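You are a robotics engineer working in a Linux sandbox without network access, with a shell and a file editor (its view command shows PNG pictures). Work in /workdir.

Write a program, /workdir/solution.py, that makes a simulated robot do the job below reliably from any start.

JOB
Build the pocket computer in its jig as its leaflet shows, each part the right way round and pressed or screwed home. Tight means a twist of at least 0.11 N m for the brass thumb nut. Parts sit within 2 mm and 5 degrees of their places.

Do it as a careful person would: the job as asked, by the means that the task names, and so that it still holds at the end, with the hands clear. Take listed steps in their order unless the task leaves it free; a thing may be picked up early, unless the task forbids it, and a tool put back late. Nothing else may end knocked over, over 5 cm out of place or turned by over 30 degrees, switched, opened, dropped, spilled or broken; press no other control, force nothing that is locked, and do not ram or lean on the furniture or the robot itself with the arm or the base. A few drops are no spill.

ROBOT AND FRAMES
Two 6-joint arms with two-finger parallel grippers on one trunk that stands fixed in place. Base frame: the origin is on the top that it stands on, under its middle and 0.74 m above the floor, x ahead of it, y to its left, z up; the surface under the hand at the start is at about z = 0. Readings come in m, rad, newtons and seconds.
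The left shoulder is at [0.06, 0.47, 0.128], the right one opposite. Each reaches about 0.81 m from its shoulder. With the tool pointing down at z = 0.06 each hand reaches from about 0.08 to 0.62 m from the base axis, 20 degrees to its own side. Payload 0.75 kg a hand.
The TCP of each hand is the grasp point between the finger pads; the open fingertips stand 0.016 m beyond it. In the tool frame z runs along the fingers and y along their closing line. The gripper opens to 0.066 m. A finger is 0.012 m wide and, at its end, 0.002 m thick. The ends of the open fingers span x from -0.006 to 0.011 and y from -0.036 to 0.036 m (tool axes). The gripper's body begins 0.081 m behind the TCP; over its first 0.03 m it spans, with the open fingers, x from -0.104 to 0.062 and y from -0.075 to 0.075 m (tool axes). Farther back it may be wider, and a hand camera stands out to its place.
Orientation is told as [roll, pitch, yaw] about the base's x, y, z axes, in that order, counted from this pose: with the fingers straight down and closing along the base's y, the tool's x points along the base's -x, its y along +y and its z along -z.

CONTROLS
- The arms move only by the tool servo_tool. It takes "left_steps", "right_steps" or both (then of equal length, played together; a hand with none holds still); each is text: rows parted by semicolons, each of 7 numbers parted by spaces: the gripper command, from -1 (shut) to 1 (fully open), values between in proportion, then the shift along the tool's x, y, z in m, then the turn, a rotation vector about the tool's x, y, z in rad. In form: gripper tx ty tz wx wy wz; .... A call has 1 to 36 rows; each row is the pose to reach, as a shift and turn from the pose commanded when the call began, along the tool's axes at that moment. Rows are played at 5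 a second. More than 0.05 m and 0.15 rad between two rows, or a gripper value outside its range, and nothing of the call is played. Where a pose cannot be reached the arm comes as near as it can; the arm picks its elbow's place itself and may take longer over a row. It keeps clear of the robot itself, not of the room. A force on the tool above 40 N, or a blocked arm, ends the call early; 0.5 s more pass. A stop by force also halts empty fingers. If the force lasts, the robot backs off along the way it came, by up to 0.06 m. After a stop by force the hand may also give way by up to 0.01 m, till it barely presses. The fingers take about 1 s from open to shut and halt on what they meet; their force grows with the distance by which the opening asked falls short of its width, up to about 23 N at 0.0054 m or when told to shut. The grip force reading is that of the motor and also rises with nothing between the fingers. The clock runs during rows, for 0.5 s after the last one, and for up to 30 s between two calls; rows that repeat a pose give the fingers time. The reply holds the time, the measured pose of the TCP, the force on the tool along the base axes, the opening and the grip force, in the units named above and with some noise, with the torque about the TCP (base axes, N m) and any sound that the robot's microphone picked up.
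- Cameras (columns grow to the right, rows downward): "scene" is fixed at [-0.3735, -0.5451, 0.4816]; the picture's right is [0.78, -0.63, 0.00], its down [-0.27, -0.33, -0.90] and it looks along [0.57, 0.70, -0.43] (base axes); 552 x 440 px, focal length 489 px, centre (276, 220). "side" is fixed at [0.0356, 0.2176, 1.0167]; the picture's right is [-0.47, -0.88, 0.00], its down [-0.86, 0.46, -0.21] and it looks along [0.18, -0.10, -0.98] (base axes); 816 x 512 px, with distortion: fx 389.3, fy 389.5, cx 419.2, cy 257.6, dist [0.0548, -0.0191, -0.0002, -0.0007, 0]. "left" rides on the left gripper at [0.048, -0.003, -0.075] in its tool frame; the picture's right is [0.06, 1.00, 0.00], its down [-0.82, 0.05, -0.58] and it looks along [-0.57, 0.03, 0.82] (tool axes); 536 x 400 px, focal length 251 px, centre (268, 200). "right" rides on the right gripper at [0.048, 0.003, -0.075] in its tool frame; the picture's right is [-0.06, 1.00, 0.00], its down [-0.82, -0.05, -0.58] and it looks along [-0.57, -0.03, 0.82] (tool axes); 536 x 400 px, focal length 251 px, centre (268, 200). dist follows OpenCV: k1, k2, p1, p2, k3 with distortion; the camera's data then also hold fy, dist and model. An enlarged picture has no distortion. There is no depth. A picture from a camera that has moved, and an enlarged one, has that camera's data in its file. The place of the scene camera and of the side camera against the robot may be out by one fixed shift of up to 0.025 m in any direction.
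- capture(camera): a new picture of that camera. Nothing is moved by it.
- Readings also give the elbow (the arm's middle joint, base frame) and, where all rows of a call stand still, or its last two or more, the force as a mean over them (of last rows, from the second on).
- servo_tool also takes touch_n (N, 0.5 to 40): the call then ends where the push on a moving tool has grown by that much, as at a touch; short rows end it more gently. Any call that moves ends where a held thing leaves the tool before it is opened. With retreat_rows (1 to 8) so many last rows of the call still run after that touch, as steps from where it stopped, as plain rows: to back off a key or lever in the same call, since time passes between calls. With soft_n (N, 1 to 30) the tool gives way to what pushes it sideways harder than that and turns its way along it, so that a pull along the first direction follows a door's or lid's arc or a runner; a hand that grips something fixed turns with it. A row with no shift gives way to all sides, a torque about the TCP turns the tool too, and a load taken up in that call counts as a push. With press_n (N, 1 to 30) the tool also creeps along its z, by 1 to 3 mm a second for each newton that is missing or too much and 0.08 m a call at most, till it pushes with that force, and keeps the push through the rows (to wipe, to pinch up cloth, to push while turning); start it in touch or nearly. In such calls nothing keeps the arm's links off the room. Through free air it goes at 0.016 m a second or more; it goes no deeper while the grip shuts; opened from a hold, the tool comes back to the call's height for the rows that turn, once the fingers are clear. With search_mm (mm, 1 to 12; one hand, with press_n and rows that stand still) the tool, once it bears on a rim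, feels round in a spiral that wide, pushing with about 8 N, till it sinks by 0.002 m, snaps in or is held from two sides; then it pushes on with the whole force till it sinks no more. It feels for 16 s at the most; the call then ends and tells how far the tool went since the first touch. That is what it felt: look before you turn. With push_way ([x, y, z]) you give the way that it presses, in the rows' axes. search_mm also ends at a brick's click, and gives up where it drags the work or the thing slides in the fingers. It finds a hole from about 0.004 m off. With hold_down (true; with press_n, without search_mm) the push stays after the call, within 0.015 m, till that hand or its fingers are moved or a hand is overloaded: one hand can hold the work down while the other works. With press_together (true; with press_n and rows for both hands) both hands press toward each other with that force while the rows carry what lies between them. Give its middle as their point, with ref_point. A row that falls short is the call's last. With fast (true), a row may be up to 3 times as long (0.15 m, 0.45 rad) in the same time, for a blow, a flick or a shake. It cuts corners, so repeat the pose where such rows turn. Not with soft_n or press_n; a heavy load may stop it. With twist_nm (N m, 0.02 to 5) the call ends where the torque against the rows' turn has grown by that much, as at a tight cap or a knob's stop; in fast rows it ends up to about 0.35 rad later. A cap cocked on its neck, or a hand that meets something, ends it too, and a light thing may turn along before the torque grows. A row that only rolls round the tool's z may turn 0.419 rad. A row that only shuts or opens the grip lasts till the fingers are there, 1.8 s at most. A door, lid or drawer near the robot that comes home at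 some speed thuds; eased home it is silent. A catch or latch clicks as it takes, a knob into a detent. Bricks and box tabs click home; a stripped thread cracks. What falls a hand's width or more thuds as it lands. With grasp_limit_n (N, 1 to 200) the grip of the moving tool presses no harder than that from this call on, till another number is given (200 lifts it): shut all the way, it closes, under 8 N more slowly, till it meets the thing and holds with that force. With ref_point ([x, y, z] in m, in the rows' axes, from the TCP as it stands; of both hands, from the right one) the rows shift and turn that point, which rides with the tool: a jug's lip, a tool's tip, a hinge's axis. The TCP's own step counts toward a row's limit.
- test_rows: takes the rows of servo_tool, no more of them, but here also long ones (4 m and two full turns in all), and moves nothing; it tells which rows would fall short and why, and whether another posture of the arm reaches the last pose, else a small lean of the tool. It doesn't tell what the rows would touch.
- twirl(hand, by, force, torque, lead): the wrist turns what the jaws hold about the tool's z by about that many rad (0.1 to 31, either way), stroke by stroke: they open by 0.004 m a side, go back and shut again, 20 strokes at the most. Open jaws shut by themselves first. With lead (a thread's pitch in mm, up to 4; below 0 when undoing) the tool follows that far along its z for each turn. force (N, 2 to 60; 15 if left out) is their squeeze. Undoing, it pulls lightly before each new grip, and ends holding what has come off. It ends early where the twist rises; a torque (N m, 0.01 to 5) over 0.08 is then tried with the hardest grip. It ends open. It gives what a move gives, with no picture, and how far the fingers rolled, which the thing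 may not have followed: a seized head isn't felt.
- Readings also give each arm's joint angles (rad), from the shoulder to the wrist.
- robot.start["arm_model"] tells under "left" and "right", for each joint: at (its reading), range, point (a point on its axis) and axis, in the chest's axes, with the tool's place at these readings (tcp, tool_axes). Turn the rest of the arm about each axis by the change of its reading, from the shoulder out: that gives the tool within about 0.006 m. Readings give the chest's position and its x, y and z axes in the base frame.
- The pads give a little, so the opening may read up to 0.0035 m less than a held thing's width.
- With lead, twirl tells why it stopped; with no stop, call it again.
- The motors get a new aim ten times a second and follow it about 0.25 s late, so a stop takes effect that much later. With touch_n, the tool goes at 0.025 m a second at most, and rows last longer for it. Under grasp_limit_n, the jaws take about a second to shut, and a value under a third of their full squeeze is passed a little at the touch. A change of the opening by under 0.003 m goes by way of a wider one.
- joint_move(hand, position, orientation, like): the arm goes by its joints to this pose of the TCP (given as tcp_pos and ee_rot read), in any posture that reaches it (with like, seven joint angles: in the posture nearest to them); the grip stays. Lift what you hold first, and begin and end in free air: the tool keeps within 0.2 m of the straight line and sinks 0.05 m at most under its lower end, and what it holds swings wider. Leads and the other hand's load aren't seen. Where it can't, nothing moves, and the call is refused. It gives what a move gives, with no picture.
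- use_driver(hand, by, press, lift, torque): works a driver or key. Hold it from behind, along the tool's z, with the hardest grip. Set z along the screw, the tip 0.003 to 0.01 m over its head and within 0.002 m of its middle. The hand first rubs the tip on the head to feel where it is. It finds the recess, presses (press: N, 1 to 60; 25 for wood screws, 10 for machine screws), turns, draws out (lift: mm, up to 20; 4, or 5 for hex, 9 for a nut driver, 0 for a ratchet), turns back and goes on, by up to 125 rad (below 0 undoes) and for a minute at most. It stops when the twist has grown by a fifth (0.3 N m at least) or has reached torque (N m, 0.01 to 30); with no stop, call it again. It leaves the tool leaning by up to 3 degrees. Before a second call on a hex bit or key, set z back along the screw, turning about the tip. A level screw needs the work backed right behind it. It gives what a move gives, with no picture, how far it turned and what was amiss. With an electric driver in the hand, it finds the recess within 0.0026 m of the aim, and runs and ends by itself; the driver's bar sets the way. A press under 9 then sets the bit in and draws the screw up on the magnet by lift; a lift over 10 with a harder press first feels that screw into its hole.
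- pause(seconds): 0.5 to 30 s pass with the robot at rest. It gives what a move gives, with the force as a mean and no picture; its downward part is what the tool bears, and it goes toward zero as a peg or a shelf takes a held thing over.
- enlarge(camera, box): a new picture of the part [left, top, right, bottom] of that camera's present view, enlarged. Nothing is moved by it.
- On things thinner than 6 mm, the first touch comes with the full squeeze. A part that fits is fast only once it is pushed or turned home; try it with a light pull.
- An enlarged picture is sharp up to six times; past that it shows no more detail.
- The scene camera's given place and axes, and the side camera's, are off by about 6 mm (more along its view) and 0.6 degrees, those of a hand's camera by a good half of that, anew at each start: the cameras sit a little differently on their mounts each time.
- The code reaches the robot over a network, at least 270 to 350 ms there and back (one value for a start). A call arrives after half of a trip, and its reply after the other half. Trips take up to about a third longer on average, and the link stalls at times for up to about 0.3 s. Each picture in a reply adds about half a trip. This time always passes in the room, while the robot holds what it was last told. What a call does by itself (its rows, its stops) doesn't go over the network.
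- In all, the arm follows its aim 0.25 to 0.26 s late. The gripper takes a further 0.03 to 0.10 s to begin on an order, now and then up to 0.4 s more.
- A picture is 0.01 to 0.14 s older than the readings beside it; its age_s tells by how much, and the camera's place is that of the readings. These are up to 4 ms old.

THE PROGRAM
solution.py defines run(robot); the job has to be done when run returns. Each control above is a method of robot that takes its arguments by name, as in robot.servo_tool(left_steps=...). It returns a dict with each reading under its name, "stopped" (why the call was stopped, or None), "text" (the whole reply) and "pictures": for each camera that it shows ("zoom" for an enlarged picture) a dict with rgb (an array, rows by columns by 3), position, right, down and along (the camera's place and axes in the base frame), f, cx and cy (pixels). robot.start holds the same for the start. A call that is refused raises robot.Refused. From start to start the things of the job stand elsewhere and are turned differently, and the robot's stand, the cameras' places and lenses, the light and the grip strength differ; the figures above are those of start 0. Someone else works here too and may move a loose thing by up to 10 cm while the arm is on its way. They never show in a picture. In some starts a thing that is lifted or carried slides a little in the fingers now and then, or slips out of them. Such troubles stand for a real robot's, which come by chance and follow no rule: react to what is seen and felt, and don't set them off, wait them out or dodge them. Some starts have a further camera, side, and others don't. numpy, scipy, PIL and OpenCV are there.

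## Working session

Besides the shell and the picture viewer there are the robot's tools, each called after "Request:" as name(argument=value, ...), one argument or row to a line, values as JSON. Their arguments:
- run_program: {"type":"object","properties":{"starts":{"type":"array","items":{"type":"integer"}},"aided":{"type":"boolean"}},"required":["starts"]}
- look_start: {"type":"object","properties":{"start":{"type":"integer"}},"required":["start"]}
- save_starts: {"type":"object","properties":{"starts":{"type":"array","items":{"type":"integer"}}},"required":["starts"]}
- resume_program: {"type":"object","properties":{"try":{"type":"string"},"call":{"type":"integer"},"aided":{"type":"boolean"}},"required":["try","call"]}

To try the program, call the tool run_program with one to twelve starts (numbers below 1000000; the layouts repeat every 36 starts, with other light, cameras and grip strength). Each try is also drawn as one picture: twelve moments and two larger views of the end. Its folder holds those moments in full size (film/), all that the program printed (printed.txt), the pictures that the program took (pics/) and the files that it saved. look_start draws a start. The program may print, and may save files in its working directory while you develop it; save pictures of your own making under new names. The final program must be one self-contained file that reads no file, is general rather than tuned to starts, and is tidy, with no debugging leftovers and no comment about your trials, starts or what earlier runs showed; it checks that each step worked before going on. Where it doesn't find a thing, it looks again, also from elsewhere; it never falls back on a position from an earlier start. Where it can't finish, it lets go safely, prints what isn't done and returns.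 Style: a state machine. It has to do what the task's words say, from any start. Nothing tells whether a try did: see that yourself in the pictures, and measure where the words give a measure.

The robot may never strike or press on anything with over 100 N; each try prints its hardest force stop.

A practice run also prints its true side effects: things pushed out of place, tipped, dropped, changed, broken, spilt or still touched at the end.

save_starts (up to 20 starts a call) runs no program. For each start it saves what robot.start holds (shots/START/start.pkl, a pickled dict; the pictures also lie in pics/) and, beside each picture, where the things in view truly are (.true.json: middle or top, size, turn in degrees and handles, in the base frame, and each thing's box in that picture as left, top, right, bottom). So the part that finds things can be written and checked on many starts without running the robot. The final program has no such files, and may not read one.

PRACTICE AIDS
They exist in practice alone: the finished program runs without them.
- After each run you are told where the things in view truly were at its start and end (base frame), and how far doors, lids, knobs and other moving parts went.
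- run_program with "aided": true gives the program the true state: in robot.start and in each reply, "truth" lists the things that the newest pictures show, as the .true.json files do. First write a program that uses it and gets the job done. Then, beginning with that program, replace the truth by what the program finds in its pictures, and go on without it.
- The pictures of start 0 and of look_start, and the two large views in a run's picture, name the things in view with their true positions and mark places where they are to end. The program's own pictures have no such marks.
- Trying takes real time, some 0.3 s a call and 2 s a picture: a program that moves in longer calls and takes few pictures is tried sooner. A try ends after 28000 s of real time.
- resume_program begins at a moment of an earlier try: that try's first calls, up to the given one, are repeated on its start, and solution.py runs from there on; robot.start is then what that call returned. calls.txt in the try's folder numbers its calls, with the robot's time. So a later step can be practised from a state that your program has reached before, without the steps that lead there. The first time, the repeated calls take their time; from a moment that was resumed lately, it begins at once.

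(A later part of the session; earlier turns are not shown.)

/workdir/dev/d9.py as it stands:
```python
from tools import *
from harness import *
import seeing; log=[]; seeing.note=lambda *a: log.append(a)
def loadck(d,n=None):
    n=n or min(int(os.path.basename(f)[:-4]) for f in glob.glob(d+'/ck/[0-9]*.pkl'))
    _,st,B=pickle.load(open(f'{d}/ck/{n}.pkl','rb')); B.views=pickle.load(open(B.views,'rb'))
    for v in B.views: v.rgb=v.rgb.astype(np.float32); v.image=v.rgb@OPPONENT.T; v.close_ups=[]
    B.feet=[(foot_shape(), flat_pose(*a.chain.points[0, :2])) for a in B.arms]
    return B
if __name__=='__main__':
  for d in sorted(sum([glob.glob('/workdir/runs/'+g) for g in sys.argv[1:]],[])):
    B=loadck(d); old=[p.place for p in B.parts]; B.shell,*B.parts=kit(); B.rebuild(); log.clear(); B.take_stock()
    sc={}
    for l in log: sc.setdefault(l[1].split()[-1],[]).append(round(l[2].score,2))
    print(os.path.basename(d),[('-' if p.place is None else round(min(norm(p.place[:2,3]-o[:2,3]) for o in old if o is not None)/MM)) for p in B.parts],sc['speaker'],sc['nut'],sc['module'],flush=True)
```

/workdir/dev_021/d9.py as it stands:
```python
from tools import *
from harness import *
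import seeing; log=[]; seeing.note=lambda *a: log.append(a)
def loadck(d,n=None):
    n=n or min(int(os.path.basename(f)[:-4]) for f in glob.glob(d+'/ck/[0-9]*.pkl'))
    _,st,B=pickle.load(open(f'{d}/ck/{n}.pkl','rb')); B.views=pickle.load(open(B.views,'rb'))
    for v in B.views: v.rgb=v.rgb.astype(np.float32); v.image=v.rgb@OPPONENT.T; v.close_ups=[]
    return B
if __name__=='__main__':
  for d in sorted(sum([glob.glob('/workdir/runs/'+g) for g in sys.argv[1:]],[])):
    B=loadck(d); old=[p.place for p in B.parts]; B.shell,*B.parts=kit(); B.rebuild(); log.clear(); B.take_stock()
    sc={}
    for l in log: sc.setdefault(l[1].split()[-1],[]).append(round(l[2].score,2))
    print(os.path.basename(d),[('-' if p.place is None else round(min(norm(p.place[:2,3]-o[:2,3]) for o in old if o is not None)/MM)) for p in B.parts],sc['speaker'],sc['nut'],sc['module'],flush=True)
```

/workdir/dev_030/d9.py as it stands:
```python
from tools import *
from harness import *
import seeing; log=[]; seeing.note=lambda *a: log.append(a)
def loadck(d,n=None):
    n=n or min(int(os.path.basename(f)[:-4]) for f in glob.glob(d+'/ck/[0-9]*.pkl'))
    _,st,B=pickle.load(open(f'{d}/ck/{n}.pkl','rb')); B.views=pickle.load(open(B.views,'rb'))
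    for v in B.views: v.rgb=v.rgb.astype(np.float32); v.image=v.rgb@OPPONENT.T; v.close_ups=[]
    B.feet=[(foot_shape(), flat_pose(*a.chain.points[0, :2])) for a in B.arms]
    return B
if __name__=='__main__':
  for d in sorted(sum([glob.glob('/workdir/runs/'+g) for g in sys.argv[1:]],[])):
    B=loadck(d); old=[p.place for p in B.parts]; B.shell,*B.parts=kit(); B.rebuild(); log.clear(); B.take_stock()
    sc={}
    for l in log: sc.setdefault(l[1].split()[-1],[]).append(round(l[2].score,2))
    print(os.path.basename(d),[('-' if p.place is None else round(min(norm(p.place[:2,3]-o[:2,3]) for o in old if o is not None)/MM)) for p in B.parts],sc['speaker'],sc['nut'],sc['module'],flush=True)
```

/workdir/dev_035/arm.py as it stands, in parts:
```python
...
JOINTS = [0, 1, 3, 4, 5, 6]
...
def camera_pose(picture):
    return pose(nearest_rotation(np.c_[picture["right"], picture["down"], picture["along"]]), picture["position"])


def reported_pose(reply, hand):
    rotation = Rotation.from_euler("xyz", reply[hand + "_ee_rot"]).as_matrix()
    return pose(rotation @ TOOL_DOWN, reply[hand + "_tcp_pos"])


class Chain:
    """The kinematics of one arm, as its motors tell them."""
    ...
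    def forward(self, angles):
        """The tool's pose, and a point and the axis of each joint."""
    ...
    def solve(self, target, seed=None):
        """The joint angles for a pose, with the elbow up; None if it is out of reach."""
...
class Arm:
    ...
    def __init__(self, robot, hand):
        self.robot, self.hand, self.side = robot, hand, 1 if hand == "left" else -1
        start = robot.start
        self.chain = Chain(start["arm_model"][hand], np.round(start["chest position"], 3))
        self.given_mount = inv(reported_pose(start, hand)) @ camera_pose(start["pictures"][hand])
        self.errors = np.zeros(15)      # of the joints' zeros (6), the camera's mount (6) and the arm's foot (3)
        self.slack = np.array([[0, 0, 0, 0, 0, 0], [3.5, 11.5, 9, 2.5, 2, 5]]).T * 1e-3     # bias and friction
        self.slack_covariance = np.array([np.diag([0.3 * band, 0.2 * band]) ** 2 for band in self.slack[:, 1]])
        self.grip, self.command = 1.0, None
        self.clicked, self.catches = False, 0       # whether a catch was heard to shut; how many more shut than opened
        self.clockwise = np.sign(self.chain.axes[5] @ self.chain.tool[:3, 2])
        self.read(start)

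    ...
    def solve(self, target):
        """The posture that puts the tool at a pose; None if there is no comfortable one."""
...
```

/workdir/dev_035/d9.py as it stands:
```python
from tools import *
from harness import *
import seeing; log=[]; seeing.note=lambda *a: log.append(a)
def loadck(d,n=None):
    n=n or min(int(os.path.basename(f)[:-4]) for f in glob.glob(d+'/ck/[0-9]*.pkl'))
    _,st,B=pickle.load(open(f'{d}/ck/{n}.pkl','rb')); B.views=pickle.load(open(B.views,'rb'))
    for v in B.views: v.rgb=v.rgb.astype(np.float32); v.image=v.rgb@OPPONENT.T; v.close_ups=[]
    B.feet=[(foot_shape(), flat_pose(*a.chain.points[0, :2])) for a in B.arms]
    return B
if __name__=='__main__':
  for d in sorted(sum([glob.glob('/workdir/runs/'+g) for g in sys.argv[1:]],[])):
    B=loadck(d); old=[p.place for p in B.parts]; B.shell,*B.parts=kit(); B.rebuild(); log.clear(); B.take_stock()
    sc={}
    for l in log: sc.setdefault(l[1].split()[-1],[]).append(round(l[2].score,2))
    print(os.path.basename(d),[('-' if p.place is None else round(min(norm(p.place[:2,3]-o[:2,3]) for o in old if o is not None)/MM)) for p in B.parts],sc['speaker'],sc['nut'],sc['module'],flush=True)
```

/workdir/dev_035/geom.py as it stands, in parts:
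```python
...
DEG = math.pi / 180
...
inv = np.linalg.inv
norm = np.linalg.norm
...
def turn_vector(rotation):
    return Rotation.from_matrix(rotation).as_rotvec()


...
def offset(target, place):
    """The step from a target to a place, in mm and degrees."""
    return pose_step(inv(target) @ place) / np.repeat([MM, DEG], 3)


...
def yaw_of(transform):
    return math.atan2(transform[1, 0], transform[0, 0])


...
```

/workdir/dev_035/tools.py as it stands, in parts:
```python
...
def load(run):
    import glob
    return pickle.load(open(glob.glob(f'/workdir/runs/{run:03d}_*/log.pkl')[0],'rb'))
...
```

```bash
cd /workdir/dev; cat > q3.py <<'EOF'
from d9 import *
np.set_printoptions(precision=1,suppress=True,linewidth=200)
L=pickle.load(open('/workdir/runs/'+sys.argv[1]+'/log.pkl','rb')); base=int(sys.argv[2]); h=sys.argv[5]
for i in range(int(sys.argv[3]),int(sys.argv[4])):
    n,k,r=L[i-base]
    if h+'_tcp_pos' in r: print(i,n,np.array(r[h+'_tcp_pos'])*1e3,np.array(r[h+'_joint angles'])[JOINTS]*1e3,r[h+'_force'],len(k.get(h+'_steps','').split(';')),np.array(k.get(h+'_steps','0 0').split(';')[-1].split()[1:],float)*1e3)
    else:
        p=r['pictures'].get(h); print(i,n,p and np.array(p['position'])*1e3)
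EOF
python q3.py 038_start5072 85 132 160 left; python - <<'EOF'
from d9 import *
B=loadck('/workdir/runs/038_start5072',129); np.set_printoptions(precision=1,suppress=True,linewidth=200)
for a in B.arms: print(a.slack.T*1e3)
B=loadck('/workdir/runs/038_start5072',175)
for a in B.arms: print(a.slack.T*1e3)
EOF
```

```text
132 servo_tool [270.5  28.4  81.4] [ 1124.   517.  1318.     5.  1309. -1976.] [-1.2, -0.8, -2.2] 18 [ -33.5  145.2    3.5   48.9    3.1 1599.4]
133 capture [320.3  33.2 154.8]
134 servo_tool [271.   29.7  42.4] [ 1124.   545.  1407.    -2.  1173. -1977.] [-1.5, 2.0, -0.9] 4 [ -0.1  -0.6  38.5 -11.   14.    2.2]
135 capture [319.6  36.2 116.7]
136 servo_tool [269.5  27.9  43. ] [ 1124.   553.  1389.     9.  1190. -1986.] [-0.9, 2.9, -0.6] 4 [  0.3   0.1  -0.4   3.7 -18.6  -1. ]
137 capture [319.3  33.8 116.6]
138 servo_tool [269.7  28.   41.3] [ 1124.   541.  1419.     9.  1150. -1986.] [2.1, -5.2, -0.4] 4 [ -0.2  -0.4  -0.2 -21.5   8.6   0.6]
139 capture [318.2  36.2 115.1]
140 servo_tool [271.   29.   41.7] [ 1124.   539.  1419.     2.  1152. -1984.] [2.5, -2.5, -0.8] 4 [-0.2  0.2  1.1  3.9  5.5  1.7]
141 capture [319.2  36.1 115.7]
142 servo_tool [268.8  28.5  42.6] [ 1124.   552.  1395.    12.  1187. -1986.] [0.0, -0.3, -0.2] 4 [  0.3  -0.1  -0.4  12.9 -13.9  -2. ]
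143 capture [318.9  34.  116. ]
144 servo_tool [269.2  28.5  41.2] [ 1124.   538.  1422.    14.  1150. -1986.] [1.5, -3.9, -0.8] 4 [ -0.2  -0.5  -0.5 -20.    8.3   1.2]
145 capture [317.9  36.1 115.1]
146 servo_tool [269.6  30.7  37.3] [ 1124.   546.  1424.     3.  1154. -1984.] [-1.4, 4.0, 0.9] 3 [-3.2 -2.7 11.8 29.1 -1.7  0.3]
147 servo_tool [270.2  29.7  35.8] [ 1124.   548.  1424.     3.  1145. -1984.] [-0.5, 0.7, 6.2] 3 [ 1.9 -0.5  4.2  0.3  1.7 -4. ]
148 servo_tool [270.8  28.6  35.5] [ 1124.   550.  1424.     3.  1140. -1984.] [-1.0, 0.9, 6.5] 3 [-0.  -0.   1.5  1.   0.1 -0. ]
149 servo_tool [270.8  28.6  35.4] [ 1124.   550.  1424.     3.  1140. -1981.] [-1.5, 4.6, 8.2] 3 [-1.4 -2.3  4.  12.2 -9.1 -1.1]
150 servo_tool [271.3  27.7  35.9] [ 1124.   550.  1424.     3.  1136. -1981.] [2.5, -6.6, -0.1] 3 [  2.5   5.9 -14.9 -36.8  16.2   3.1]
151 capture [319.6  35.6 109.9]
152 servo_tool [270.6  28.7  35.9] [ 1124.   557.  1410.     3.  1161. -1981.] [-3.7, 6.8, 6.7] 3 [ -2.8  -3.4  12.1  41.6 -12.9   1.8]
153 servo_tool [270.6  28.5  35.5] [ 1124.   557.  1412.     3.  1157. -1981.] [-2.1, 3.2, 10.1] 3 [ 0.2 -4.2  5.9 13.5 -7.2 -0.6]
154 servo_tool [271.2  27.5  35.8] [ 1124.   557.  1410.     3.  1152. -1981.] [3.5, -7.6, -0.7] 3 [  2.2   7.  -18.4 -44.2  16.1  -1.2]
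155 capture [319.8  34.7 109.7]
156 servo_tool [271.3  27.6  35.9] [ 1124.   557.  1410.     3.  1154. -1983.] [-0.6, -0.2, -1.1] 3 [ 3.3 -0.3 -0.4 -3.4  3.5  1.7]
157 servo_tool [271.8  27.9  36. ] [ 1122.   557.  1410.     3.  1150. -1984.] [0.1, -1.4, -1.7] 2 [0. 0. 0. 0. 0. 0.]
158 servo_tool [272.7  26.8  47.8] [ 1122.   545.  1389.     3.  1183. -1984.] [1.9, -3.2, -0.3] 4 [ -2.    1.2 -12.1  -2.6  -1.5   2.3]
159 servo_tool [273.4  26.5  88.3] [ 1121.   499.  1325.     3.  1288. -1984.] [3.3, -6.6, 1.2] 4 [  0.9   0.8 -38.8  -0.7   0.   -0.4]
[[ 0.6  2.2 -2.4 -0.2 -1.1  1.7]
 [ 4.  11.2  8.   2.   2.1  4.6]]
[[-0.  -0.4  1.2  1.2  0.9  0.8]
 [ 3.8 11.3  8.   1.8  1.8  5.4]]
[[ 0.4 -1.1  2.   0.5 -0.6 -0.3]
 [ 4.  13.5  5.7  2.1  1.7  4.5]]
[[-0.  -0.4  1.2  1.2  0.9  0.8]
 [ 3.8 11.3  8.   1.8  1.8  5.4]]
```

```bash
cd /workdir/dev; cat > q4.py <<'EOF'
from d9 import *
np.set_printoptions(precision=2,suppress=True,linewidth=200)
for run in sys.argv[1:]:
    L=pickle.load(open('/workdir/runs/'+run+'/log.pkl','rb')); s=L[0][2]
    for h in ('left','right'):
        M=[]; last=None
        for n,k,r in L[1:]:
            if h+'_tcp_pos' in r and n!='capture': last=reported_pose(r,h)
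            if n=='capture' and h in r['pictures'] and last is not None: M.append(inv(last)@camera_pose(r['pictures'][h]))
        if not M: continue
        if h in (s.get('pictures') or {}) and h+'_tcp_pos' in s: G=inv(reported_pose(s,h))@camera_pose(s['pictures'][h])
        else: G=M[0]; print('(first)',end='')
        D=np.array([offset(np.eye(4),m@inv(G)) for m in M]); print(run,h,len(M),'median',np.median(D,0),'sd',D.std(0),'| mount',np.median([m[:3,3] for m in M],0)*1e3)
EOF
python q4.py 036_start5072 038_start5072 036_start68 030_start4032 030_start4037 030_start4043 030_start4050; python - <<'EOF'
import pickle
L=pickle.load(open('/workdir/runs/036_start5072/log.pkl','rb'))
print([k for k in L[3][2]], L[3][0]); 
for n,k,r in L[1:6]:
    if n=='capture': print(r['text']); break
EOF
```

```text
036_start5072 left 12 median [ 0.21  0.06 -0.15 -0.05  0.02  0.04] sd [0.5  0.61 0.14 0.05 0.05 0.03] | mount [ 46.81  -2.45 -73.73]
036_start5072 right 23 median [-0.33 -0.1   0.07  0.02  0.04  0.06] sd [0.46 0.26 0.16 0.05 0.08 0.04] | mount [ 47.78   2.37 -74.56]
(first)038_start5072 left 49 median [ 0.04  0.05 -0.07 -0.07  0.01  0.  ] sd [0.96 0.89 0.22 0.12 0.06 0.03] | mount [ 49.13  -3.37 -73.91]
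038_start5072 right 7 median [ 0.89  0.41  0.25  0.04 -0.14  0.03] sd [0.19 0.31 0.44 0.05 0.09 0.03] | mount [ 48.41   2.87 -74.29]
036_start68 left 12 median [ 0.05 -0.09  0.1   0.02  0.02 -0.01] sd [0.48 0.43 0.15 0.04 0.03 0.03] | mount [ 47.15  -3.8  -73.95]
036_start68 right 25 median [-0.24 -0.07 -0.11 -0.07 -0.01  0.06] sd [0.14 0.47 0.27 0.05 0.07 0.04] | mount [ 48.3    2.69 -74.62]
030_start4032 left 68 median [-0.33  0.13 -0.13 -0.03 -0.02  0.02] sd [0.68 0.59 0.18 0.06 0.06 0.05] | mount [ 49.17  -2.57 -73.68]
030_start4032 right 29 median [ 0.04 -0.27 -0.16 -0.01  0.06  0.  ] sd [0.42 0.3  0.18 0.04 0.05 0.03] | mount [ 47.53   3.03 -74.62]
030_start4037 left 75 median [-0.9   0.24  0.08  0.03 -0.08 -0.02] sd [0.59 1.12 0.17 0.04 0.07 0.03] | mount [ 48.08  -2.59 -73.86]
030_start4037 right 151 median [ 0.22 -0.02  0.12 -0.03  0.01 -0.01] sd [0.48 0.4  0.16 0.06 0.07 0.04] | mount [ 47.8    3.2  -74.61]
030_start4043 left 109 median [ 0.72  1.19 -0.01  0.   -0.08  0.02] sd [0.62 0.9  0.18 0.06 0.08 0.05] | mount [ 47.65  -2.29 -74.01]
030_start4043 right 147 median [-0.67  0.04  0.05  0.01  0.03 -0.09] sd [0.4  0.42 0.2  0.07 0.07 0.03] | mount [ 48.     2.67 -74.65]
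030_start4050 left 71 median [-0.29  0.4  -0.1  -0.04 -0.03  0.02] sd [0.76 0.72 0.15 0.08 0.06 0.04] | mount [ 48.4   -3.28 -74.12]
030_start4050 right 156 median [ 0.19 -0.19  0.17 -0.    0.    0.01] sd [0.39 0.29 0.19 0.07 0.07 0.04] | mount [ 48.07   3.1  -74.59]
['stopped', 'text', 'time_s', 'left_tcp_pos', 'left_ee_rot', 'left_force', 'left_moment', 'left_grip_width', 'left_grasp_force', 'left_joint angles', 'left_elbow', 'right_tcp_pos', 'right_ee_rot', 'right_force', 'right_moment', 'right_grip_width', 'right_grasp_force', 'right_joint angles', 'right_elbow', 'chest position', 'chest axes', 'truth', 'pictures'] joint_move
taken
```

```bash
cd /workdir/dev; cat > q5.py <<'EOF'
from d9 import *
np.set_printoptions(precision=2,suppress=True,linewidth=200)
run,h=sys.argv[1:3]
L=pickle.load(open('/workdir/runs/'+run+'/log.pkl','rb')); s=L[0][2]
S=pickle.load(open('/workdir/runs/'+(sys.argv[3] if len(sys.argv)>3 else run)+'/log.pkl','rb'))[0][2]
G=inv(reported_pose(S,h))@camera_pose(S['pictures'][h]); ch=Chain(S['arm_model'][h],np.round(S['chest position'],3)); last=None
for i,(n,k,r) in enumerate(L):
    if h+'_tcp_pos' in r and n!='capture': last=r
    if n=='capture' and h in r['pictures'] and last is not None:
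        T=reported_pose(last,h); C=camera_pose(r['pictures'][h])@inv(G); q=np.array(last[h+'_joint angles'])[JOINTS]; F=ch.forward(q)[0]
        print(i,'tcp',(T[:3,3]*1e3).round(),'yaw %4.0f'%(yaw_of(T)/DEG),'cam-read base',(C[:3,3]-T[:3,3])*1e3,'rot',turn_vector(C[:3,:3]@T[:3,:3].T)*1e3,'fk-read',(F[:3,3]-T[:3,3])*1e3,'dq',(ch.solve(C,q)-ch.solve(T,q))*1e3)
EOF
python q5.py 036_start5072 left; python q5.py 038_start5072 left 036_start5072 | head -30;  python q5.py 030_start4043 left | awk 'NR%3==0'
```

```text
5 tcp [209.  42. 245.] yaw  180 cam-read base [-0.04  0.06  0.43] rot [ 0.97  0.28 -0.46] fk-read [ 0.21 -0.15  0.11] dq [ 0.06  0.89 -2.84 -0.05  2.96 -0.4 ]
7 tcp [229. 125. 213.] yaw  180 cam-read base [-0.27  0.26  0.16] rot [-0.16 -0.54 -1.67] fk-read [ 0.1   0.02 -0.46] dq [ 0.55 -1.47  1.34 -0.41 -0.24 -1.11]
9 tcp [245.   4. 128.] yaw  -98 cam-read base [ 1.65 -0.78  0.3 ] rot [-0.35  0.13  0.06] fk-read [ 0.98  0.33 -0.41] dq [-2.59  4.99 -9.37  0.27  4.11 -2.55]
11 tcp [247.  95. 135.] yaw -169 cam-read base [ 0.04 -0.36  0.21] rot [ 1.3   0.97 -0.81] fk-read [-0.03 -0.32 -0.39] dq [ 0.17  1.96 -3.53  0.29  3.16 -0.71]
13 tcp [252. -32. 118.] yaw  102 cam-read base [0.54 2.   0.09] rot [ 2.06  0.09 -1.16] fk-read [-0.08  0.18 -0.17] dq [-2.03 -6.56 11.44 -0.65 -2.93 -3.17]
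15 tcp [251.   4. 114.] yaw -178 cam-read base [-0.02  0.2   0.36] rot [ 0.73  0.13 -0.64] fk-read [-0.08 -0.06 -0.19] dq [-0.04 -0.36 -0.6  -0.16  1.69 -0.66]
17 tcp [-28. 223. 252.] yaw -178 cam-read base [-0.04  0.02  0.01] rot [ 1.89  0.56 -1.35] fk-read [ 0.22 -0.08 -0.22] dq [-0.74  1.02 -0.92  1.18  1.48 -2.02]
19 tcp [ 81. 225. 252.] yaw -178 cam-read base [-0.2   0.05  0.11] rot [ 0.46 -0.35 -1.67] fk-read [-0.23 -0.21 -0.33] dq [ 1.12  0.09 -0.44 -0.39  0.77 -0.58]
21 tcp [193. 222. 250.] yaw -178 cam-read base [-0.23  0.1   0.09] rot [ 1.4  -0.05 -0.38] fk-read [ 0.13  0.23 -0.49] dq [ 1.04  0.18 -0.46 -0.7   1.5   0.61]
23 tcp [301. 223. 251.] yaw -178 cam-read base [-0.43  0.01  0.13] rot [ 1.71  0.58 -0.2 ] fk-read [ 0.02 -0.07  0.28] dq [ 1.32  0.12 -0.58 -0.77  2.1   1.06]
25 tcp [411. 225. 252.] yaw -178 cam-read base [ 0.17 -0.16  0.41] rot [-0.92 -1.12 -0.21] fk-read [-0.35 -0.21  0.3 ] dq [ 0.04  0.02 -1.41  0.11 -0.06 -0.16]
27 tcp [474. 248. 241.] yaw -177 cam-read base [-0.49  0.55 -0.15] rot [ 1.21  2.35 -1.47] fk-read [-0.25  0.15  0.26] dq [-0.75 -0.7   1.13  0.51  2.19 -2.23]
30 tcp [271.  30.  92.] yaw    2 cam-read base [2.6  1.18 0.24] rot [ 2.33 -1.6  -0.76] fk-read [ 0.16 -0.21  0.28] dq [-4.85  1.01 -2.5  -2.5   2.85 -5.04]
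32 tcp [123.  52.  83.] yaw   94 cam-read base [0.55 2.2  0.11] rot [ 2.13 -0.47 -1.24] fk-read [-0.46 -0.27  0.29] dq [-1.67 -5.29  7.62 -0.79 -0.35 -2.6 ]
34 tcp [123.  52.  31.] yaw   94 cam-read base [ 0.7   2.07 -0.13] rot [ 2.04 -0.83 -1.16] fk-read [-0.19 -0.2  -0.  ] dq [-1.82 -4.17  7.32 -1.27 -1.29 -2.29]
36 tcp [124.  52.  19.] yaw   94 cam-read base [ 0.67  2.32 -0.04] rot [ 2.33 -0.07 -1.1 ] fk-read [-0.53  0.29  0.04] dq [-2.21 -4.7   7.95 -0.39 -1.04 -3.06]
38 tcp [124.  50.  19.] yaw   94 cam-read base [0.86 2.03 0.18] rot [ 2.14 -0.05  0.11] fk-read [ 0.14 -0.03  0.07] dq [-2.57 -4.34  6.46 -0.32 -0.05 -2.28]
40 tcp [124.  50.  19.] yaw   94 cam-read base [ 0.88  2.11 -0.02] rot [ 2.8   0.28 -1.54] fk-read [ 0.02 -0.44  0.2 ] dq [-2.79 -3.83  6.35  0.07  0.22 -4.37]
42 tcp [124.  51.  20.] yaw   94 cam-read base [0.7  2.15 0.04] rot [ 1.88 -0.21 -1.55] fk-read [-0.08 -0.15 -0.1 ] dq [-2.19 -4.66  7.56 -0.44 -1.17 -3.46]
44 tcp [124.  50.  20.] yaw   94 cam-read base [0.55 2.16 0.05] rot [ 2.73 -0.19 -1.02] fk-read [-0.09 -0.14 -0.21] dq [-1.77 -4.31  6.9  -0.57  0.02 -2.49]
46 tcp [124.  53.  79.] yaw   94 cam-read base [0.82 2.14 0.16] rot [ 1.58 -0.46 -0.38] fk-read [ 0.03 -0.17  0.71] dq [-2.37 -5.33  7.42 -0.65 -0.67 -2.47]
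48 tcp [270.  28.  81.] yaw    2 cam-read base [ 3.25 -0.04 -0.06] rot [-4.93 -5.38 -0.82] fk-read [-0.04  0.07 -0.06] dq [-4.84  0.4  -0.47 -2.79 -6.68 -4.96]
50 tcp [271.  30.  42.] yaw    2 cam-read base [2.9  1.31 0.33] rot [ 1.13 -2.57 -1.97] fk-read [0.26 0.19 0.  ] dq [-5.41 -0.25 -0.76 -2.91  0.89 -6.3 ]
52 tcp [270.  28.  43.] yaw    2 cam-read base [3.05 1.22 0.26] rot [ 1.46 -0.8  -0.74] fk-read [ 0.57 -0.25  0.52] dq [-6.16  1.05 -2.76 -1.41  2.72 -6.37]
54 tcp [270.  28.  41.] yaw    2 cam-read base [2.37 2.17 0.16] rot [ 6.8  -0.34 -1.2 ] fk-read [ 0.26 -0.06 -0.22] dq [-5.04  0.61 -1.79 -3.39  7.2  -4.9 ]
56 tcp [271.  29.  42.] yaw    2 cam-read base [ 2.69  1.09 -0.02] rot [ 1.17 -0.94 -0.21] fk-read [ 0.02 -0.3   0.34] dq [-5.43  1.03 -1.74 -1.29  1.35 -5.16]
58 tcp [269.  28.  43.] yaw    2 cam-read base [3.4  0.08 0.08] rot [-4.47 -5.17  0.29] fk-read [ 0.27 -0.04 -0.26] dq [-5.24  0.39 -0.94 -2.85 -5.68 -3.97]
60 tcp [269.  28.  41.] yaw    2 cam-read base [2.52 1.08 0.34] rot [ 1.37 -2.51 -1.4 ] fk-read [-0.35 -0.34  0.51] dq [-4.51  0.06 -1.33 -2.94  1.48 -4.78]
66 tcp [271.  28.  36.] yaw    2 cam-read base [2.75 1.34 0.05] rot [ 0.88 -1.9  -1.09] fk-read [-0.17  0.35 -0.56] dq [-5.48 -0.1  -0.   -2.07  0.09 -5.76]
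70 tcp [271.  28.  36.] yaw    2 cam-read base [2.68 1.43 0.11] rot [ 0.57 -0.35 -0.6 ] fk-read [ 0.18  0.02 -0.03] dq [-6.03 -0.33  0.17 -0.46  0.54 -6.45]
76 tcp [278.  29.  82.] yaw -178 cam-read base [-0.26  0.26  0.32] rot [ 0.98  1.17 -1.3 ] fk-read [-0.37 -0.08  0.12] dq [-0.   -0.52 -0.19  0.63  2.11 -1.46]
78 tcp [276.  29.  44.] yaw -178 cam-read base [-0.16  0.12  0.62] rot [ 0.71  0.98 -0.44] fk-read [-0.11 -0.25  0.68] dq [-0.05 -0.65 -1.07  0.61  2.79 -0.71]
80 tcp [276.  28.  44.] yaw -177 cam-read base [-0.1   0.33  0.26] rot [ 1.54  2.05 -0.34] fk-read [-0.06 -0.07  0.48] dq [-0.59  0.06 -1.02  1.24  3.24 -1.37]
96 tcp [275.  31. 135.] yaw -177 cam-read base [-0.06 -0.11  0.17] rot [ 1.84  1.74 -1.89] fk-read [ 0.69  0.04 -0.45] dq [-0.1   2.07 -3.97  0.76  4.3  -2.08]
98 tcp [270.  30.  89.] yaw    3 cam-read base [2.86 1.13 0.01] rot [ 1.89 -1.01 -1.2 ] fk-read [ 0.02 -0.06 -0.09] dq [-5.29  2.46 -4.39 -2.49  3.93 -5.5 ]
100 tcp [278.  34.  92.] yaw    0 cam-read base [ 2.66  1.24 -0.2 ] rot [ 0.46 -0.67  0.24] fk-read [ 0.59 -0.09  0.24] dq [-5.8   1.03 -1.06 -0.59  0.79 -5.35]
102 tcp [276.  31.  49.] yaw    1 cam-read base [ 2.64  1.32 -0.24] rot [ 1.04 -1.5  -0.31] fk-read [ 0.68  0.08 -0.16] dq [-5.42  0.86 -0.8  -1.74  0.78 -5.02]
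104 tcp [273.  30.  36.] yaw    1 cam-read base [ 2.89  1.29 -0.05] rot [ 1.39 -2.77 -0.75] fk-read [ 0.77  0.07 -0.09] dq [-5.3   0.81 -1.51 -3.28  1.19 -4.61]
106 tcp [272.  28.  36.] yaw    2 cam-read base [ 3.08  1.4  -0.18] rot [ 1.21 -2.68 -1.23] fk-read [ 0.58 -0.02  0.17] dq [-5.53  0.99 -1.43 -3.55  0.95 -5.44]
108 tcp [273.  28.  36.] yaw    2 cam-read base [ 2.95  1.22 -0.1 ] rot [ 1.5  -2.54 -0.85] fk-read [0.53 0.34 0.04] dq [-5.13  1.4  -2.43 -3.54  1.74 -4.55]
112 tcp [273.  30.  36.] yaw    1 cam-read base [ 3.07  1.05 -0.08] rot [ 2.08 -1.13 -1.09] fk-read [ 0.22  0.33 -0.35] dq [-5.51  3.05 -5.36 -2.82  4.41 -4.99]
116 tcp [275.  29.  35.] yaw    1 cam-read base [ 3.06  1.27 -0.1 ] rot [ 0.74 -2.71 -0.42] fk-read [-0.11 -0.13 -0.41] dq [-5.44  0.99 -1.75 -3.3   0.79 -4.66]
9 tcp [247.  -2. 139.] yaw -103 cam-read base [ 0.2  -1.56 -0.15] rot [0.92 0.92 0.29] fk-read [ 0.27 -0.05 -0.32] dq [  0.47   8.15 -13.54   0.57   6.61   0.41]
15 tcp [249.  14. 128.] yaw  176 cam-read base [-0.22 -0.05  0.19] rot [-1.75 -1.47 -0.02] fk-read [ 0.07 -0.11 -0.  ] dq [ 0.73 -1.96  2.61 -0.7  -2.77  0.9 ]
21 tcp [184. 237. 261.] yaw  177 cam-read base [-0.21  0.21  0.05] rot [-0.52 -0.98 -0.16] fk-read [-0.09  0.    0.07] dq [ 0.85 -1.5   1.21 -0.62 -0.57  0.66]
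27 tcp [458. 265. 248.] yaw  176 cam-read base [-0.22  0.16 -0.34] rot [-1.1  -0.14 -0.79] fk-read [-0.09  0.36 -0.22] dq [-0.56 -1.67  3.52  1.09 -2.57 -1.1 ]
303 tcp [432.  45.  43.] yaw   49 cam-read base [ 2.18  0.01 -0.1 ] rot [-2.24  0.41  0.29] fk-read [ 0.19  0.21 -0.53] dq [ -3.43   7.42 -13.72   1.73   5.26  -2.8 ]
309 tcp [433.  42.  75.] yaw   50 cam-read base [ 2.08 -0.06 -0.08] rot [-2.05  0.95 -1.31] fk-read [0.6  0.6  0.28] dq [ -3.27  10.21 -19.06   2.05   8.55  -3.43]
316 tcp [222.  34.  46.] yaw   84 cam-read base [1.72 0.18 0.03] rot [-4.87 -1.28 -0.93] fk-read [ 0.04 -0.18  0.49] dq [-4.04 -1.49  2.75  1.36 -6.11 -5.77]
322 tcp [220.  33.  48.] yaw   84 cam-read base [1.54 0.4  0.06] rot [-2.33  1.28  0.02] fk-read [ 0.35 -0.02  0.54] dq [-4.46 -0.5   0.8   2.95 -1.83 -5.84]
347 tcp [228.  36.  90.] yaw  175 cam-read base [-0.35  0.33  0.15] rot [-1.28 -0.82 -1.71] fk-read [-0.24  0.26 -0.72] dq [ 0.63 -2.67  3.82 -0.42 -2.68 -0.84]
364 tcp [227.  33.  86.] yaw  175 cam-read base [-0.3   0.19 -0.14] rot [-1.08 -0.1  -1.02] fk-read [ 0.13 -0.13 -0.23] dq [ 0.37 -1.57  3.05  0.22 -2.57 -0.59]
370 tcp [402. 122.  44.] yaw -113 cam-read base [ 0.14 -1.59 -0.16] rot [-1.51 -0.68 -1.16] fk-read [-0.28 -0.43  0.01] dq [ 1.79  3.35 -5.42  0.61  0.51  0.41]
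376 tcp [403. 121.  77.] yaw -113 cam-read base [ 0.05 -1.44 -0.06] rot [ 0.32  0.29 -0.3 ] fk-read [-0.24 -0.19 -0.49] dq [ 1.91  4.24 -7.06  0.1   3.32  1.42]
393 tcp [138.  74.  84.] yaw   85 cam-read base [ 1.79  0.15 -0.03] rot [-2.27  0.18 -1.27] fk-read [ 0.14 -0.63  0.16] dq [-4.58 -0.87  1.31  0.24 -2.91 -5.84]
399 tcp [140.  72.  17.] yaw   85 cam-read base [ 1.27  0.4  -0.09] rot [-3.31  0.27  0.25] fk-read [ 0.04  0.37 -0.56] dq [-3.6  -2.11  3.71  0.64 -4.96 -3.52]
405 tcp [222. -18.  49.] yaw  -95 cam-read base [-0.01 -1.5  -0.08] rot [ 0.96  1.08 -0.58] fk-read [ 0.9  -0.17  0.29] dq [  0.6    6.54 -11.54   0.81   6.23  -0.44]
423 tcp [222. -16.  28.] yaw  -95 cam-read base [ 0.11 -1.62 -0.21] rot [-0.42  0.75 -1.16] fk-read [-0.02  0.23 -0.28] dq [  0.43   6.01 -10.36   0.87   4.13  -1.19]
444 tcp [226. -18.  84.] yaw  175 cam-read base [-0.19  0.11  0.03] rot [-2.01 -0.19  0.03] fk-read [0.11 0.23 0.15] dq [ 0.13 -2.39  4.06  0.42 -3.64  0.27]
449 tcp [205. 243.  97.] yaw   17 cam-read base [ 1.57 -0.36 -0.05] rot [-0.02  1.79  1.32] fk-read [-0.1   0.1  -0.12] dq [-5.34  4.25 -4.3   1.52  0.72 -4.75]
455 tcp [202. 244.  31.] yaw   16 cam-read base [ 2.41 -0.64 -0.21] rot [-1.34  1.33 -0.07] fk-read [ 0.42 -0.31 -0.21] dq [-7.55  5.33 -5.75  1.76 -0.37 -8.79]
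461 tcp [256.   6.  60.] yaw   85 cam-read base [1.5  0.38 0.88] rot [-1.43  0.07 -0.88] fk-read [-0.46 -0.42 -0.64] dq [-3.18 -1.09 -1.19  0.38  0.79 -4.2 ]
467 tcp [257.   5.  58.] yaw   85 cam-read base [1.9  0.4  0.09] rot [-1.98  0.68  0.72] fk-read [-0.11 -0.08 -0.06] dq [-4.25  0.01 -0.44  1.2  -1.33 -3.79]
473 tcp [257.   4.  59.] yaw   85 cam-read base [1.55 0.59 0.15] rot [-1.22  1.61  0.38] fk-read [-0.07  0.09  0.01] dq [-3.98 -0.43  0.16  1.8  -0.45 -4.04]
489 tcp [257.   3.  86.] yaw   85 cam-read base [1.67 0.71 0.1 ] rot [-2.36 -0.56 -0.56] fk-read [ 0.2   0.16 -0.32] dq [-3.65 -2.16  3.35  0.13 -3.78 -4.07]
534 tcp [256.  70.  66.] yaw  -95 cam-read base [-0.09 -1.67 -0.19] rot [-0.48 -0.46  0.09] fk-read [ 0.13  0.06 -0.43] dq [ 1.8   4.5  -6.72 -0.08  1.69  1.84]
540 tcp [254.  72.  67.] yaw  -95 cam-read base [-0.41 -1.47 -0.15] rot [ 1.5   4.13 -4.09] fk-read [-0.18 -0.17 -0.18] dq [ 0.91  5.63 -8.63  3.17  5.87 -4.66]
562 tcp [255.  68.  51.] yaw  -92 cam-read base [ 0.35 -1.75 -0.09] rot [0.59 0.21 0.11] fk-read [-0.3   0.19 -0.52] dq [ 0.94  5.83 -9.38  0.07  4.21  0.84]
586 tcp [255.  68.  49.] yaw  -91 cam-read base [ 0.21 -1.56  0.04] rot [-0.48 -0.49 -1.42] fk-read [ 0.66 -0.2  -0.05] dq [ 1.15  4.12 -7.04 -0.24  2.28 -0.26]
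616 tcp [255.  68.  51.] yaw  -91 cam-read base [ 0.33 -1.76 -0.13] rot [-0.87  0.52 -0.33] fk-read [ 0.24 -0.13  0.41] dq [ 0.6   5.13 -8.12  0.94  2.42 -0.2 ]
656 tcp [255.  70.  51.] yaw  -92 cam-read base [ 0.3  -1.97 -0.09] rot [-0.48  0.53 -1.14] fk-read [-0.01 -0.25  0.08] dq [ 0.95  5.8  -9.38  0.78  3.34 -0.66]
849 tcp [392. 231.  86.] yaw  103 cam-read base [ 1.28  0.53 -0.02] rot [-0.95  0.64 -1.29] fk-read [-0.54  0.04 -0.59] dq [-3.37  2.06 -3.07  1.    0.71 -5.09]
855 tcp [388. 232.  22.] yaw  102 cam-read base [1.12 0.76 0.15] rot [-1.56  0.38 -0.03] fk-read [-0.56 -0.01 -0.31] dq [-3.77  0.55 -1.57  1.43  0.21 -4.6 ]
861 tcp [294.   6.  85.] yaw   85 cam-read base [1.55 0.83 0.09] rot [-2.93  1.56 -0.36] fk-read [ 0.37  0.32 -0.28] dq [-4.29 -2.18  3.41  2.38 -3.46 -4.81]
867 tcp [293.   4.  59.] yaw   85 cam-read base [ 1.72  0.49 -0.13] rot [-1.12  1.5   0.28] fk-read [ 0.36  0.16 -0.09] dq [-4.01  1.03 -1.51  1.64 -0.1  -4.08]
873 tcp [290.   4.  57.] yaw   85 cam-read base [1.63 0.28 0.21] rot [-1.2   1.1  -0.56] fk-read [ 0.17  0.44 -0.59] dq [-3.55  1.12 -2.83  1.27  0.89 -4.43]
884 tcp [291.   4.  52.] yaw   85 cam-read base [1.59 0.24 0.31] rot [-2.27  0.57 -1.17] fk-read [-0.17 -0.17  0.24] dq [-3.43  0.04 -1.25  1.25 -0.86 -4.85]
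898 tcp [290.   6.  63.] yaw   85 cam-read base [1.85 0.56 0.21] rot [-2.7  -0.63 -1.28] fk-read [ 0.53  0.56 -0.27] dq [-3.81 -1.3   1.49  0.31 -3.14 -5.02]
```

```bash
cd /workdir/dev; cat > q6.py <<'EOF'
from d9 import *
np.set_printoptions(precision=2,suppress=True,linewidth=200)
for d in sorted(sum([glob.glob('/workdir/runs/'+g) for g in sys.argv[1:]],[])):
    if not os.path.exists(d+'/log.pkl'): continue
    L=pickle.load(open(d+'/log.pkl','rb')); S=L[0][2]
    for h in ('left','right'):
        if h not in (S.get('pictures') or {}) or S['time_s']>0: continue
        G=inv(reported_pose(S,h))@camera_pose(S['pictures'][h]); last=reported_pose(S,h)
        N=np.eye(6)*.02; P=np.zeros((6,2)); a=[]; b=[]; rs=[]
        for n,k,r in L[1:]:
            if h+'_tcp_pos' in r and n in('servo_tool','joint_move','pause') and (h+'_steps' in k or k.get('hand')==h): last=reported_pose(r,h)
            if n=='capture' and h in r['pictures']:
                T=camera_pose(r['pictures'][h])@inv(G); D=np.c_[np.eye(3),T[:3,:3]]
                g=np.c_[T[:3,3]-last[:3,3],turn_vector(T[:3,:3]@last[:3,:3].T)]
                N+=D.T@D; P+=D.T@g; x=np.linalg.solve(N,P); e=g-D@x
                a.append(norm(g,axis=0)*1e3); b.append(norm(e,axis=0)*1e3); rs.append((D,g,D@x))
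        late=[norm((p-D@x)[:,0])*1e3 for D,g,p in rs]
        print(os.path.basename(d),h,len(a),'b',x[:3,0]*1e3,'w',x[:3,1]*1e3,'before',np.percentile(a,[50,95],axis=0).T.ravel(),'after',np.percentile(b,[50,95,100],axis=0).T.ravel(),'early err %.2f'%max(late))
EOF
python q6.py '030_*' '028_*' '029_*' '025_*' '036_*'
```

```text
028_start1023 left 149 b [ 0.98  0.47 -0.82] w [ 0.42  0.08 -1.8 ] before [1.54 1.91 2.19 3.66] after [0.25 0.54 0.93 1.05 2.32 4.6 ] early err 0.28
028_start1023 right 123 b [-0.32 -0.38 -0.74] w [0.34 0.16 0.18] before [0.76 1.34 1.76 4.4 ] after [0.28 0.71 1.38 1.21 3.94 6.05] early err 0.36
028_start1029 left 114 b [ 1.34  0.21 -0.61] w [-0.16 -1.04  0.06] before [1.74 2.62 1.73 4.22] after [0.28 0.7  1.28 1.06 3.28 5.91] early err 0.35
028_start1029 right 156 b [-0.41 -0.4   0.14] w [-0.19 -1.11  0.03] before [0.88 1.44 1.85 3.3 ] after [0.26 0.58 1.52 1.04 2.85 8.  ] early err 0.82
028_start1040 left 110 b [ 0.38 -1.14  0.14] w [ 0.1  -1.43 -3.16] before [1.47 2.3  2.07 4.05] after [0.25 0.77 1.48 1.18 3.51 6.81] early err 0.31
028_start1040 right 126 b [-0.21  0.41  0.04] w [ 0.18 -1.44  0.55] before [0.58 1.1  2.1  3.98] after [0.24 0.53 0.92 0.99 2.6  8.82] early err 0.38
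028_start2033 left 82 b [ 0.39  0.78 -0.76] w [-1.06 -0.79  1.1 ] before [0.9  1.36 1.93 3.37] after [0.23 0.45 0.69 1.06 1.97 4.72] early err 0.27
028_start2033 right 142 b [ 0.13 -0.52 -0.09] w [-1.17 -0.96  0.34] before [0.87 1.27 1.78 3.07] after [0.24 0.58 0.84 1.06 2.43 3.83] early err 0.51
028_start2035 left 163 b [-0.03  0.91 -0.91] w [ 0.41 -0.51  1.24] before [1.38 1.9  1.33 3.67] after [0.26 0.81 1.08 1.09 3.37 6.12] early err 0.28
028_start2035 right 122 b [ 0.23 -0.31 -0.1 ] w [ 0.52 -0.35 -0.55] before [0.66 1.05 1.23 2.6 ] after [0.27 0.68 0.95 1.07 2.   4.37] early err 1.20
028_start2036 left 79 b [-0.18 -1.13 -0.13] w [-0.79 -0.99  1.55] before [1.72 2.53 2.05 3.91] after [0.24 0.51 1.53 1.08 2.85 7.92] early err 0.45
028_start2036 right 134 b [-0.05  0.41 -0.22] w [-0.87 -1.17 -2.39] before [0.66 1.08 2.   3.55] after [0.23 0.63 1.19 0.99 3.1  4.69] early err 0.12
028_start2038 left 79 b [ 0.14  1.33 -0.46] w [ 0.34 -0.4   0.71] before [1.83 2.12 1.69 4.3 ] after [0.26 0.48 0.98 1.16 3.14 5.21] early err 0.42
028_start2038 right 135 b [ 0.3  -0.57 -0.72] w [ 0.7  -0.27 -0.76] before [0.98 1.46 1.71 3.61] after [0.23 0.48 1.69 1.13 3.13 8.04] early err 0.46
028_start2039 left 80 b [-0.27  1.13 -1.17] w [ 0.22  1.39 -1.33] before [1.85 2.76 1.9  3.65] after [0.27 0.45 1.09 1.06 2.77 4.98] early err 0.38
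028_start2039 right 140 b [ 0.22 -0.48  0.28] w [0.17 1.44 2.05] before [0.64 1.21 2.1  4.11] after [0.28 0.63 1.49 1.13 3.28 7.51] early err 0.33
028_start2040 left 71 b [ 0.7  -0.91 -0.13] w [ 0.26 -1.28 -0.22] before [1.45 1.84 2.49 3.75] after [0.24 0.48 1.07 1.01 2.59 5.97] early err 0.60
028_start2040 right 148 b [-0.36  0.32 -0.53] w [ 0.53 -1.23 -1.14] before [0.62 1.06 2.12 4.11] after [0.28 0.71 1.25 1.15 3.61 6.21] early err 0.36
028_start2042 left 100 b [ 0.77  0.57 -0.8 ] w [ 0.52 -0.99 -1.26] before [1.26 1.58 1.88 3.1 ] after [0.24 0.48 1.43 1.16 1.91 3.02] early err 0.16
028_start2042 right 120 b [-0.06 -0.28  0.58] w [ 0.59 -1.01  0.89] before [0.54 0.85 1.69 3.44] after [0.26 0.61 1.1  1.14 2.61 5.3 ] early err 0.29
029_start1023 left 91 b [ 0.97  0.43 -0.33] w [-0.02  0.14  1.15] before [1.46 1.86 2.29 3.56] after [0.27 0.52 1.34 1.14 2.68 6.08] early err 0.55
029_start1023 right 128 b [-0.34 -0.36  0.48] w [ 0.52  0.04 -5.01] before [0.77 1.28 1.75 4.66] after [0.28 0.63 1.45 1.12 3.72 9.12] early err 0.49
029_start1029 left 25 b [ 1.3   0.18 -0.59] w [-0.2  -0.95 -1.1 ] before [0.61 1.37 1.15 2.57] after [0.18 0.48 0.67 0.89 1.88 2.1 ] early err 0.39
029_start1029 right 43 b [-0.44 -0.39  0.18] w [-0.13 -1.22  0.18] before [0.51 1.26 1.79 2.88] after [0.22 0.57 0.85 1.   2.04 3.47] early err 1.75
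029_start2035 left 86 b [-0.    0.84 -0.43] w [ 0.16 -0.65  0.43] before [1.28 1.91 1.5  3.78] after [0.25 0.73 1.57 1.05 3.21 8.59] early err 0.21
029_start2035 right 126 b [ 0.24 -0.35 -0.03] w [ 0.35 -0.41  0.82] before [0.61 1.08 1.24 3.32] after [0.25 0.6  1.45 1.02 3.04 6.74] early err 0.54
029_start3027 left 269 b [-0.77  0.67 -0.73] w [ 0.47 -1.74  0.83] before [1.4  2.05 3.07 5.18] after [0.28 0.76 1.49 1.07 3.82 8.28] early err 0.28
029_start3027 right 63 b [ 0.71  0.01 -0.64] w [ 0.64 -1.89  1.48] before [0.91 1.5  2.86 5.59] after [0.23 0.93 1.48 1.07 1.81 6.5 ] early err 0.65
029_start3028 left 104 b [ 1.15  0.27 -0.78] w [-0.9  -0.26  1.91] before [1.56 2.02 1.78 3.96] after [0.25 0.68 1.15 1.13 3.28 5.81] early err 0.45
029_start3028 right 112 b [-0.37 -0.47  0.59] w [-0.84 -0.51  1.64] before [0.82 1.31 1.93 3.67] after [0.24 0.64 1.2  1.1  3.12 5.63] early err 0.37
029_start3029 left 72 b [-0.87 -0.19 -0.43] w [2.51 1.4  1.9 ] before [1.29 1.83 3.67 5.51] after [0.25 0.58 1.19 1.12 3.21 6.27] early err 0.52
029_start3029 right 149 b [0.12 0.45 0.13] w [2.27 1.27 2.34] before [0.56 1.05 3.92 5.85] after [0.26 0.76 1.44 1.03 3.19 6.24] early err 0.62
029_start3034 left 109 b [ 0.96 -0.46 -0.5 ] w [ 1.96  1.51 -1.28] before [1.45 1.76 3.97 5.54] after [0.26 0.48 1.4  1.09 2.59 5.55] early err 0.70
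029_start3034 right 135 b [-0.7   0.18 -0.15] w [1.9  1.64 2.65] before [1.2  1.69 3.4  5.72] after [0.25 0.58 1.37 1.17 3.   5.85] early err 0.50
029_start3037 left 81 b [-0.89  0.53 -0.5 ] w [-2.1  -0.64 -4.51] before [1.34 1.66 2.19 4.15] after [0.25 0.52 0.75 1.05 1.81 3.31] early err 0.27
029_start3037 right 134 b [ 0.6  -0.17 -0.4 ] w [-1.68 -0.4   0.62] before [0.67 1.13 2.62 4.74] after [ 0.25  0.75  1.3   1.21  3.39 11.93] early err 0.56
029_start3045 left 101 b [ 0.04 -0.75 -1.11] w [ 1.36 -0.08 -6.95] before [1.37 1.89 2.15 4.17] after [0.25 0.51 0.61 1.03 2.32 3.92] early err 0.26
029_start3045 right 126 b [-0.19  0.5  -0.04] w [ 1.8  -0.21 -0.94] before [0.87 1.4  2.21 4.51] after [0.24 0.65 1.05 1.02 3.66 6.55] early err 0.53
029_start3051 left 120 b [-0.42 -0.9  -0.51] w [-0.08 -0.05 -1.48] before [1.28 2.08 1.63 4.35] after [0.23 0.67 1.54 1.1  3.78 6.14] early err 0.31
029_start3051 right 144 b [-0.02  0.47  0.37] w [0.14 0.05 0.4 ] before [0.73 1.17 1.73 3.42] after [0.28 0.63 0.91 1.12 3.29 4.16] early err 0.50
029_start3059 left 124 b [-0.88 -0.99 -1.1 ] w [ 0.23 -0.55  0.13] before [1.81 2.8  1.49 2.8 ] after [0.25 0.63 1.2  1.26 2.34 6.83] early err 0.39
029_start3059 right 95 b [0.2  0.64 1.21] w [ 0.4  -0.67 -2.61] before [1.03 1.53 1.4  2.79] after [0.24 0.62 1.46 1.12 2.67 8.21] early err 0.33
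029_start3081 left 317 b [-1.15 -0.56 -1.03] w [ 0.37 -0.95 -2.91] before [1.87 2.5  2.34 4.46] after [0.26 0.75 1.77 1.12 4.03 9.4 ] early err 0.57
029_start3081 right 108 b [0.47 0.59 0.09] w [ 0.57 -1.02  0.28] before [1.03 1.74 2.02 3.88] after [0.26 0.49 1.13 1.17 3.68 6.51] early err 0.32
030_start4032 left 68 b [-1.03  0.33 -0.58] w [ 0.11 -0.39 -0.85] before [0.51 2.2  1.46 3.69] after [0.27 0.58 0.91 1.16 3.29 4.72] early err 0.31
030_start4032 right 29 b [0.55 0.19 0.18] w [ 0.54 -0.43  0.09] before [0.6  1.08 1.42 2.96] after [0.26 0.41 0.63 0.81 1.41 2.9 ] early err 0.37
030_start4037 left 75 b [-1.29  0.08 -0.32] w [ 0.15  0.19 -0.92] before [1.58 1.83 1.69 3.2 ] after [0.25 0.64 0.75 0.96 2.28 4.22] early err 0.22
030_start4037 right 151 b [0.54 0.27 0.07] w [ 0.48 -0.07  0.51] before [0.62 1.19 1.26 3.25] after [0.25 0.71 1.53 1.1  3.19 8.25] early err 0.30
030_start4043 left 109 b [ 0.93 -0.54 -0.62] w [-1.25  0.35  1.03] before [1.64 2.25 2.02 3.91] after [0.26 0.56 0.91 1.05 2.5  5.45] early err 0.30
030_start4043 right 147 b [-0.54 -0.08  0.57] w [-1.03  0.38  0.88] before [0.83 1.44 2.14 3.44] after [0.25 0.69 1.43 0.97 2.89 5.96] early err 0.35
030_start4050 left 71 b [-0.76 -0.52 -1.17] w [-0.13  0.73  3.61] before [1.43 1.93 1.69 3.28] after [0.25 0.49 1.51 1.15 2.72 6.79] early err 0.35
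030_start4050 right 156 b [0.13 0.39 0.01] w [0.21 0.96 0.01] before [0.51 1.   1.44 3.62] after [0.25 0.68 1.31 1.1  3.13 6.  ] early err 0.29
036_start5072 left 12 b [ 1.31  0.67 -1.26] w [ 0.85 -0.45 -2.29] before [0.43 1.95 1.77 2.68] after [0.18 0.39 0.4  0.95 2.13 2.25] early err 0.26
036_start5072 right 23 b [-0.41 -0.45 -0.43] w [ 1.4  -0.56  0.94] before [0.55 0.93 1.93 3.32] after [0.21 0.55 0.88 0.95 2.12 3.19] early err 0.31
036_start68 left 12 b [ 0.87 -0.83  0.31] w [-0.4  -1.14  0.35] before [0.29 1.61 0.93 1.81] after [0.17 0.29 0.29 0.64 1.03 1.1 ] early err 0.22
036_start68 right 25 b [-0.53  0.1  -0.  ] w [-0.44 -0.74 -1.44] before [0.51 1.1  1.66 2.92] after [0.26 0.53 0.8  1.21 2.09 2.27] early err 1.15
```

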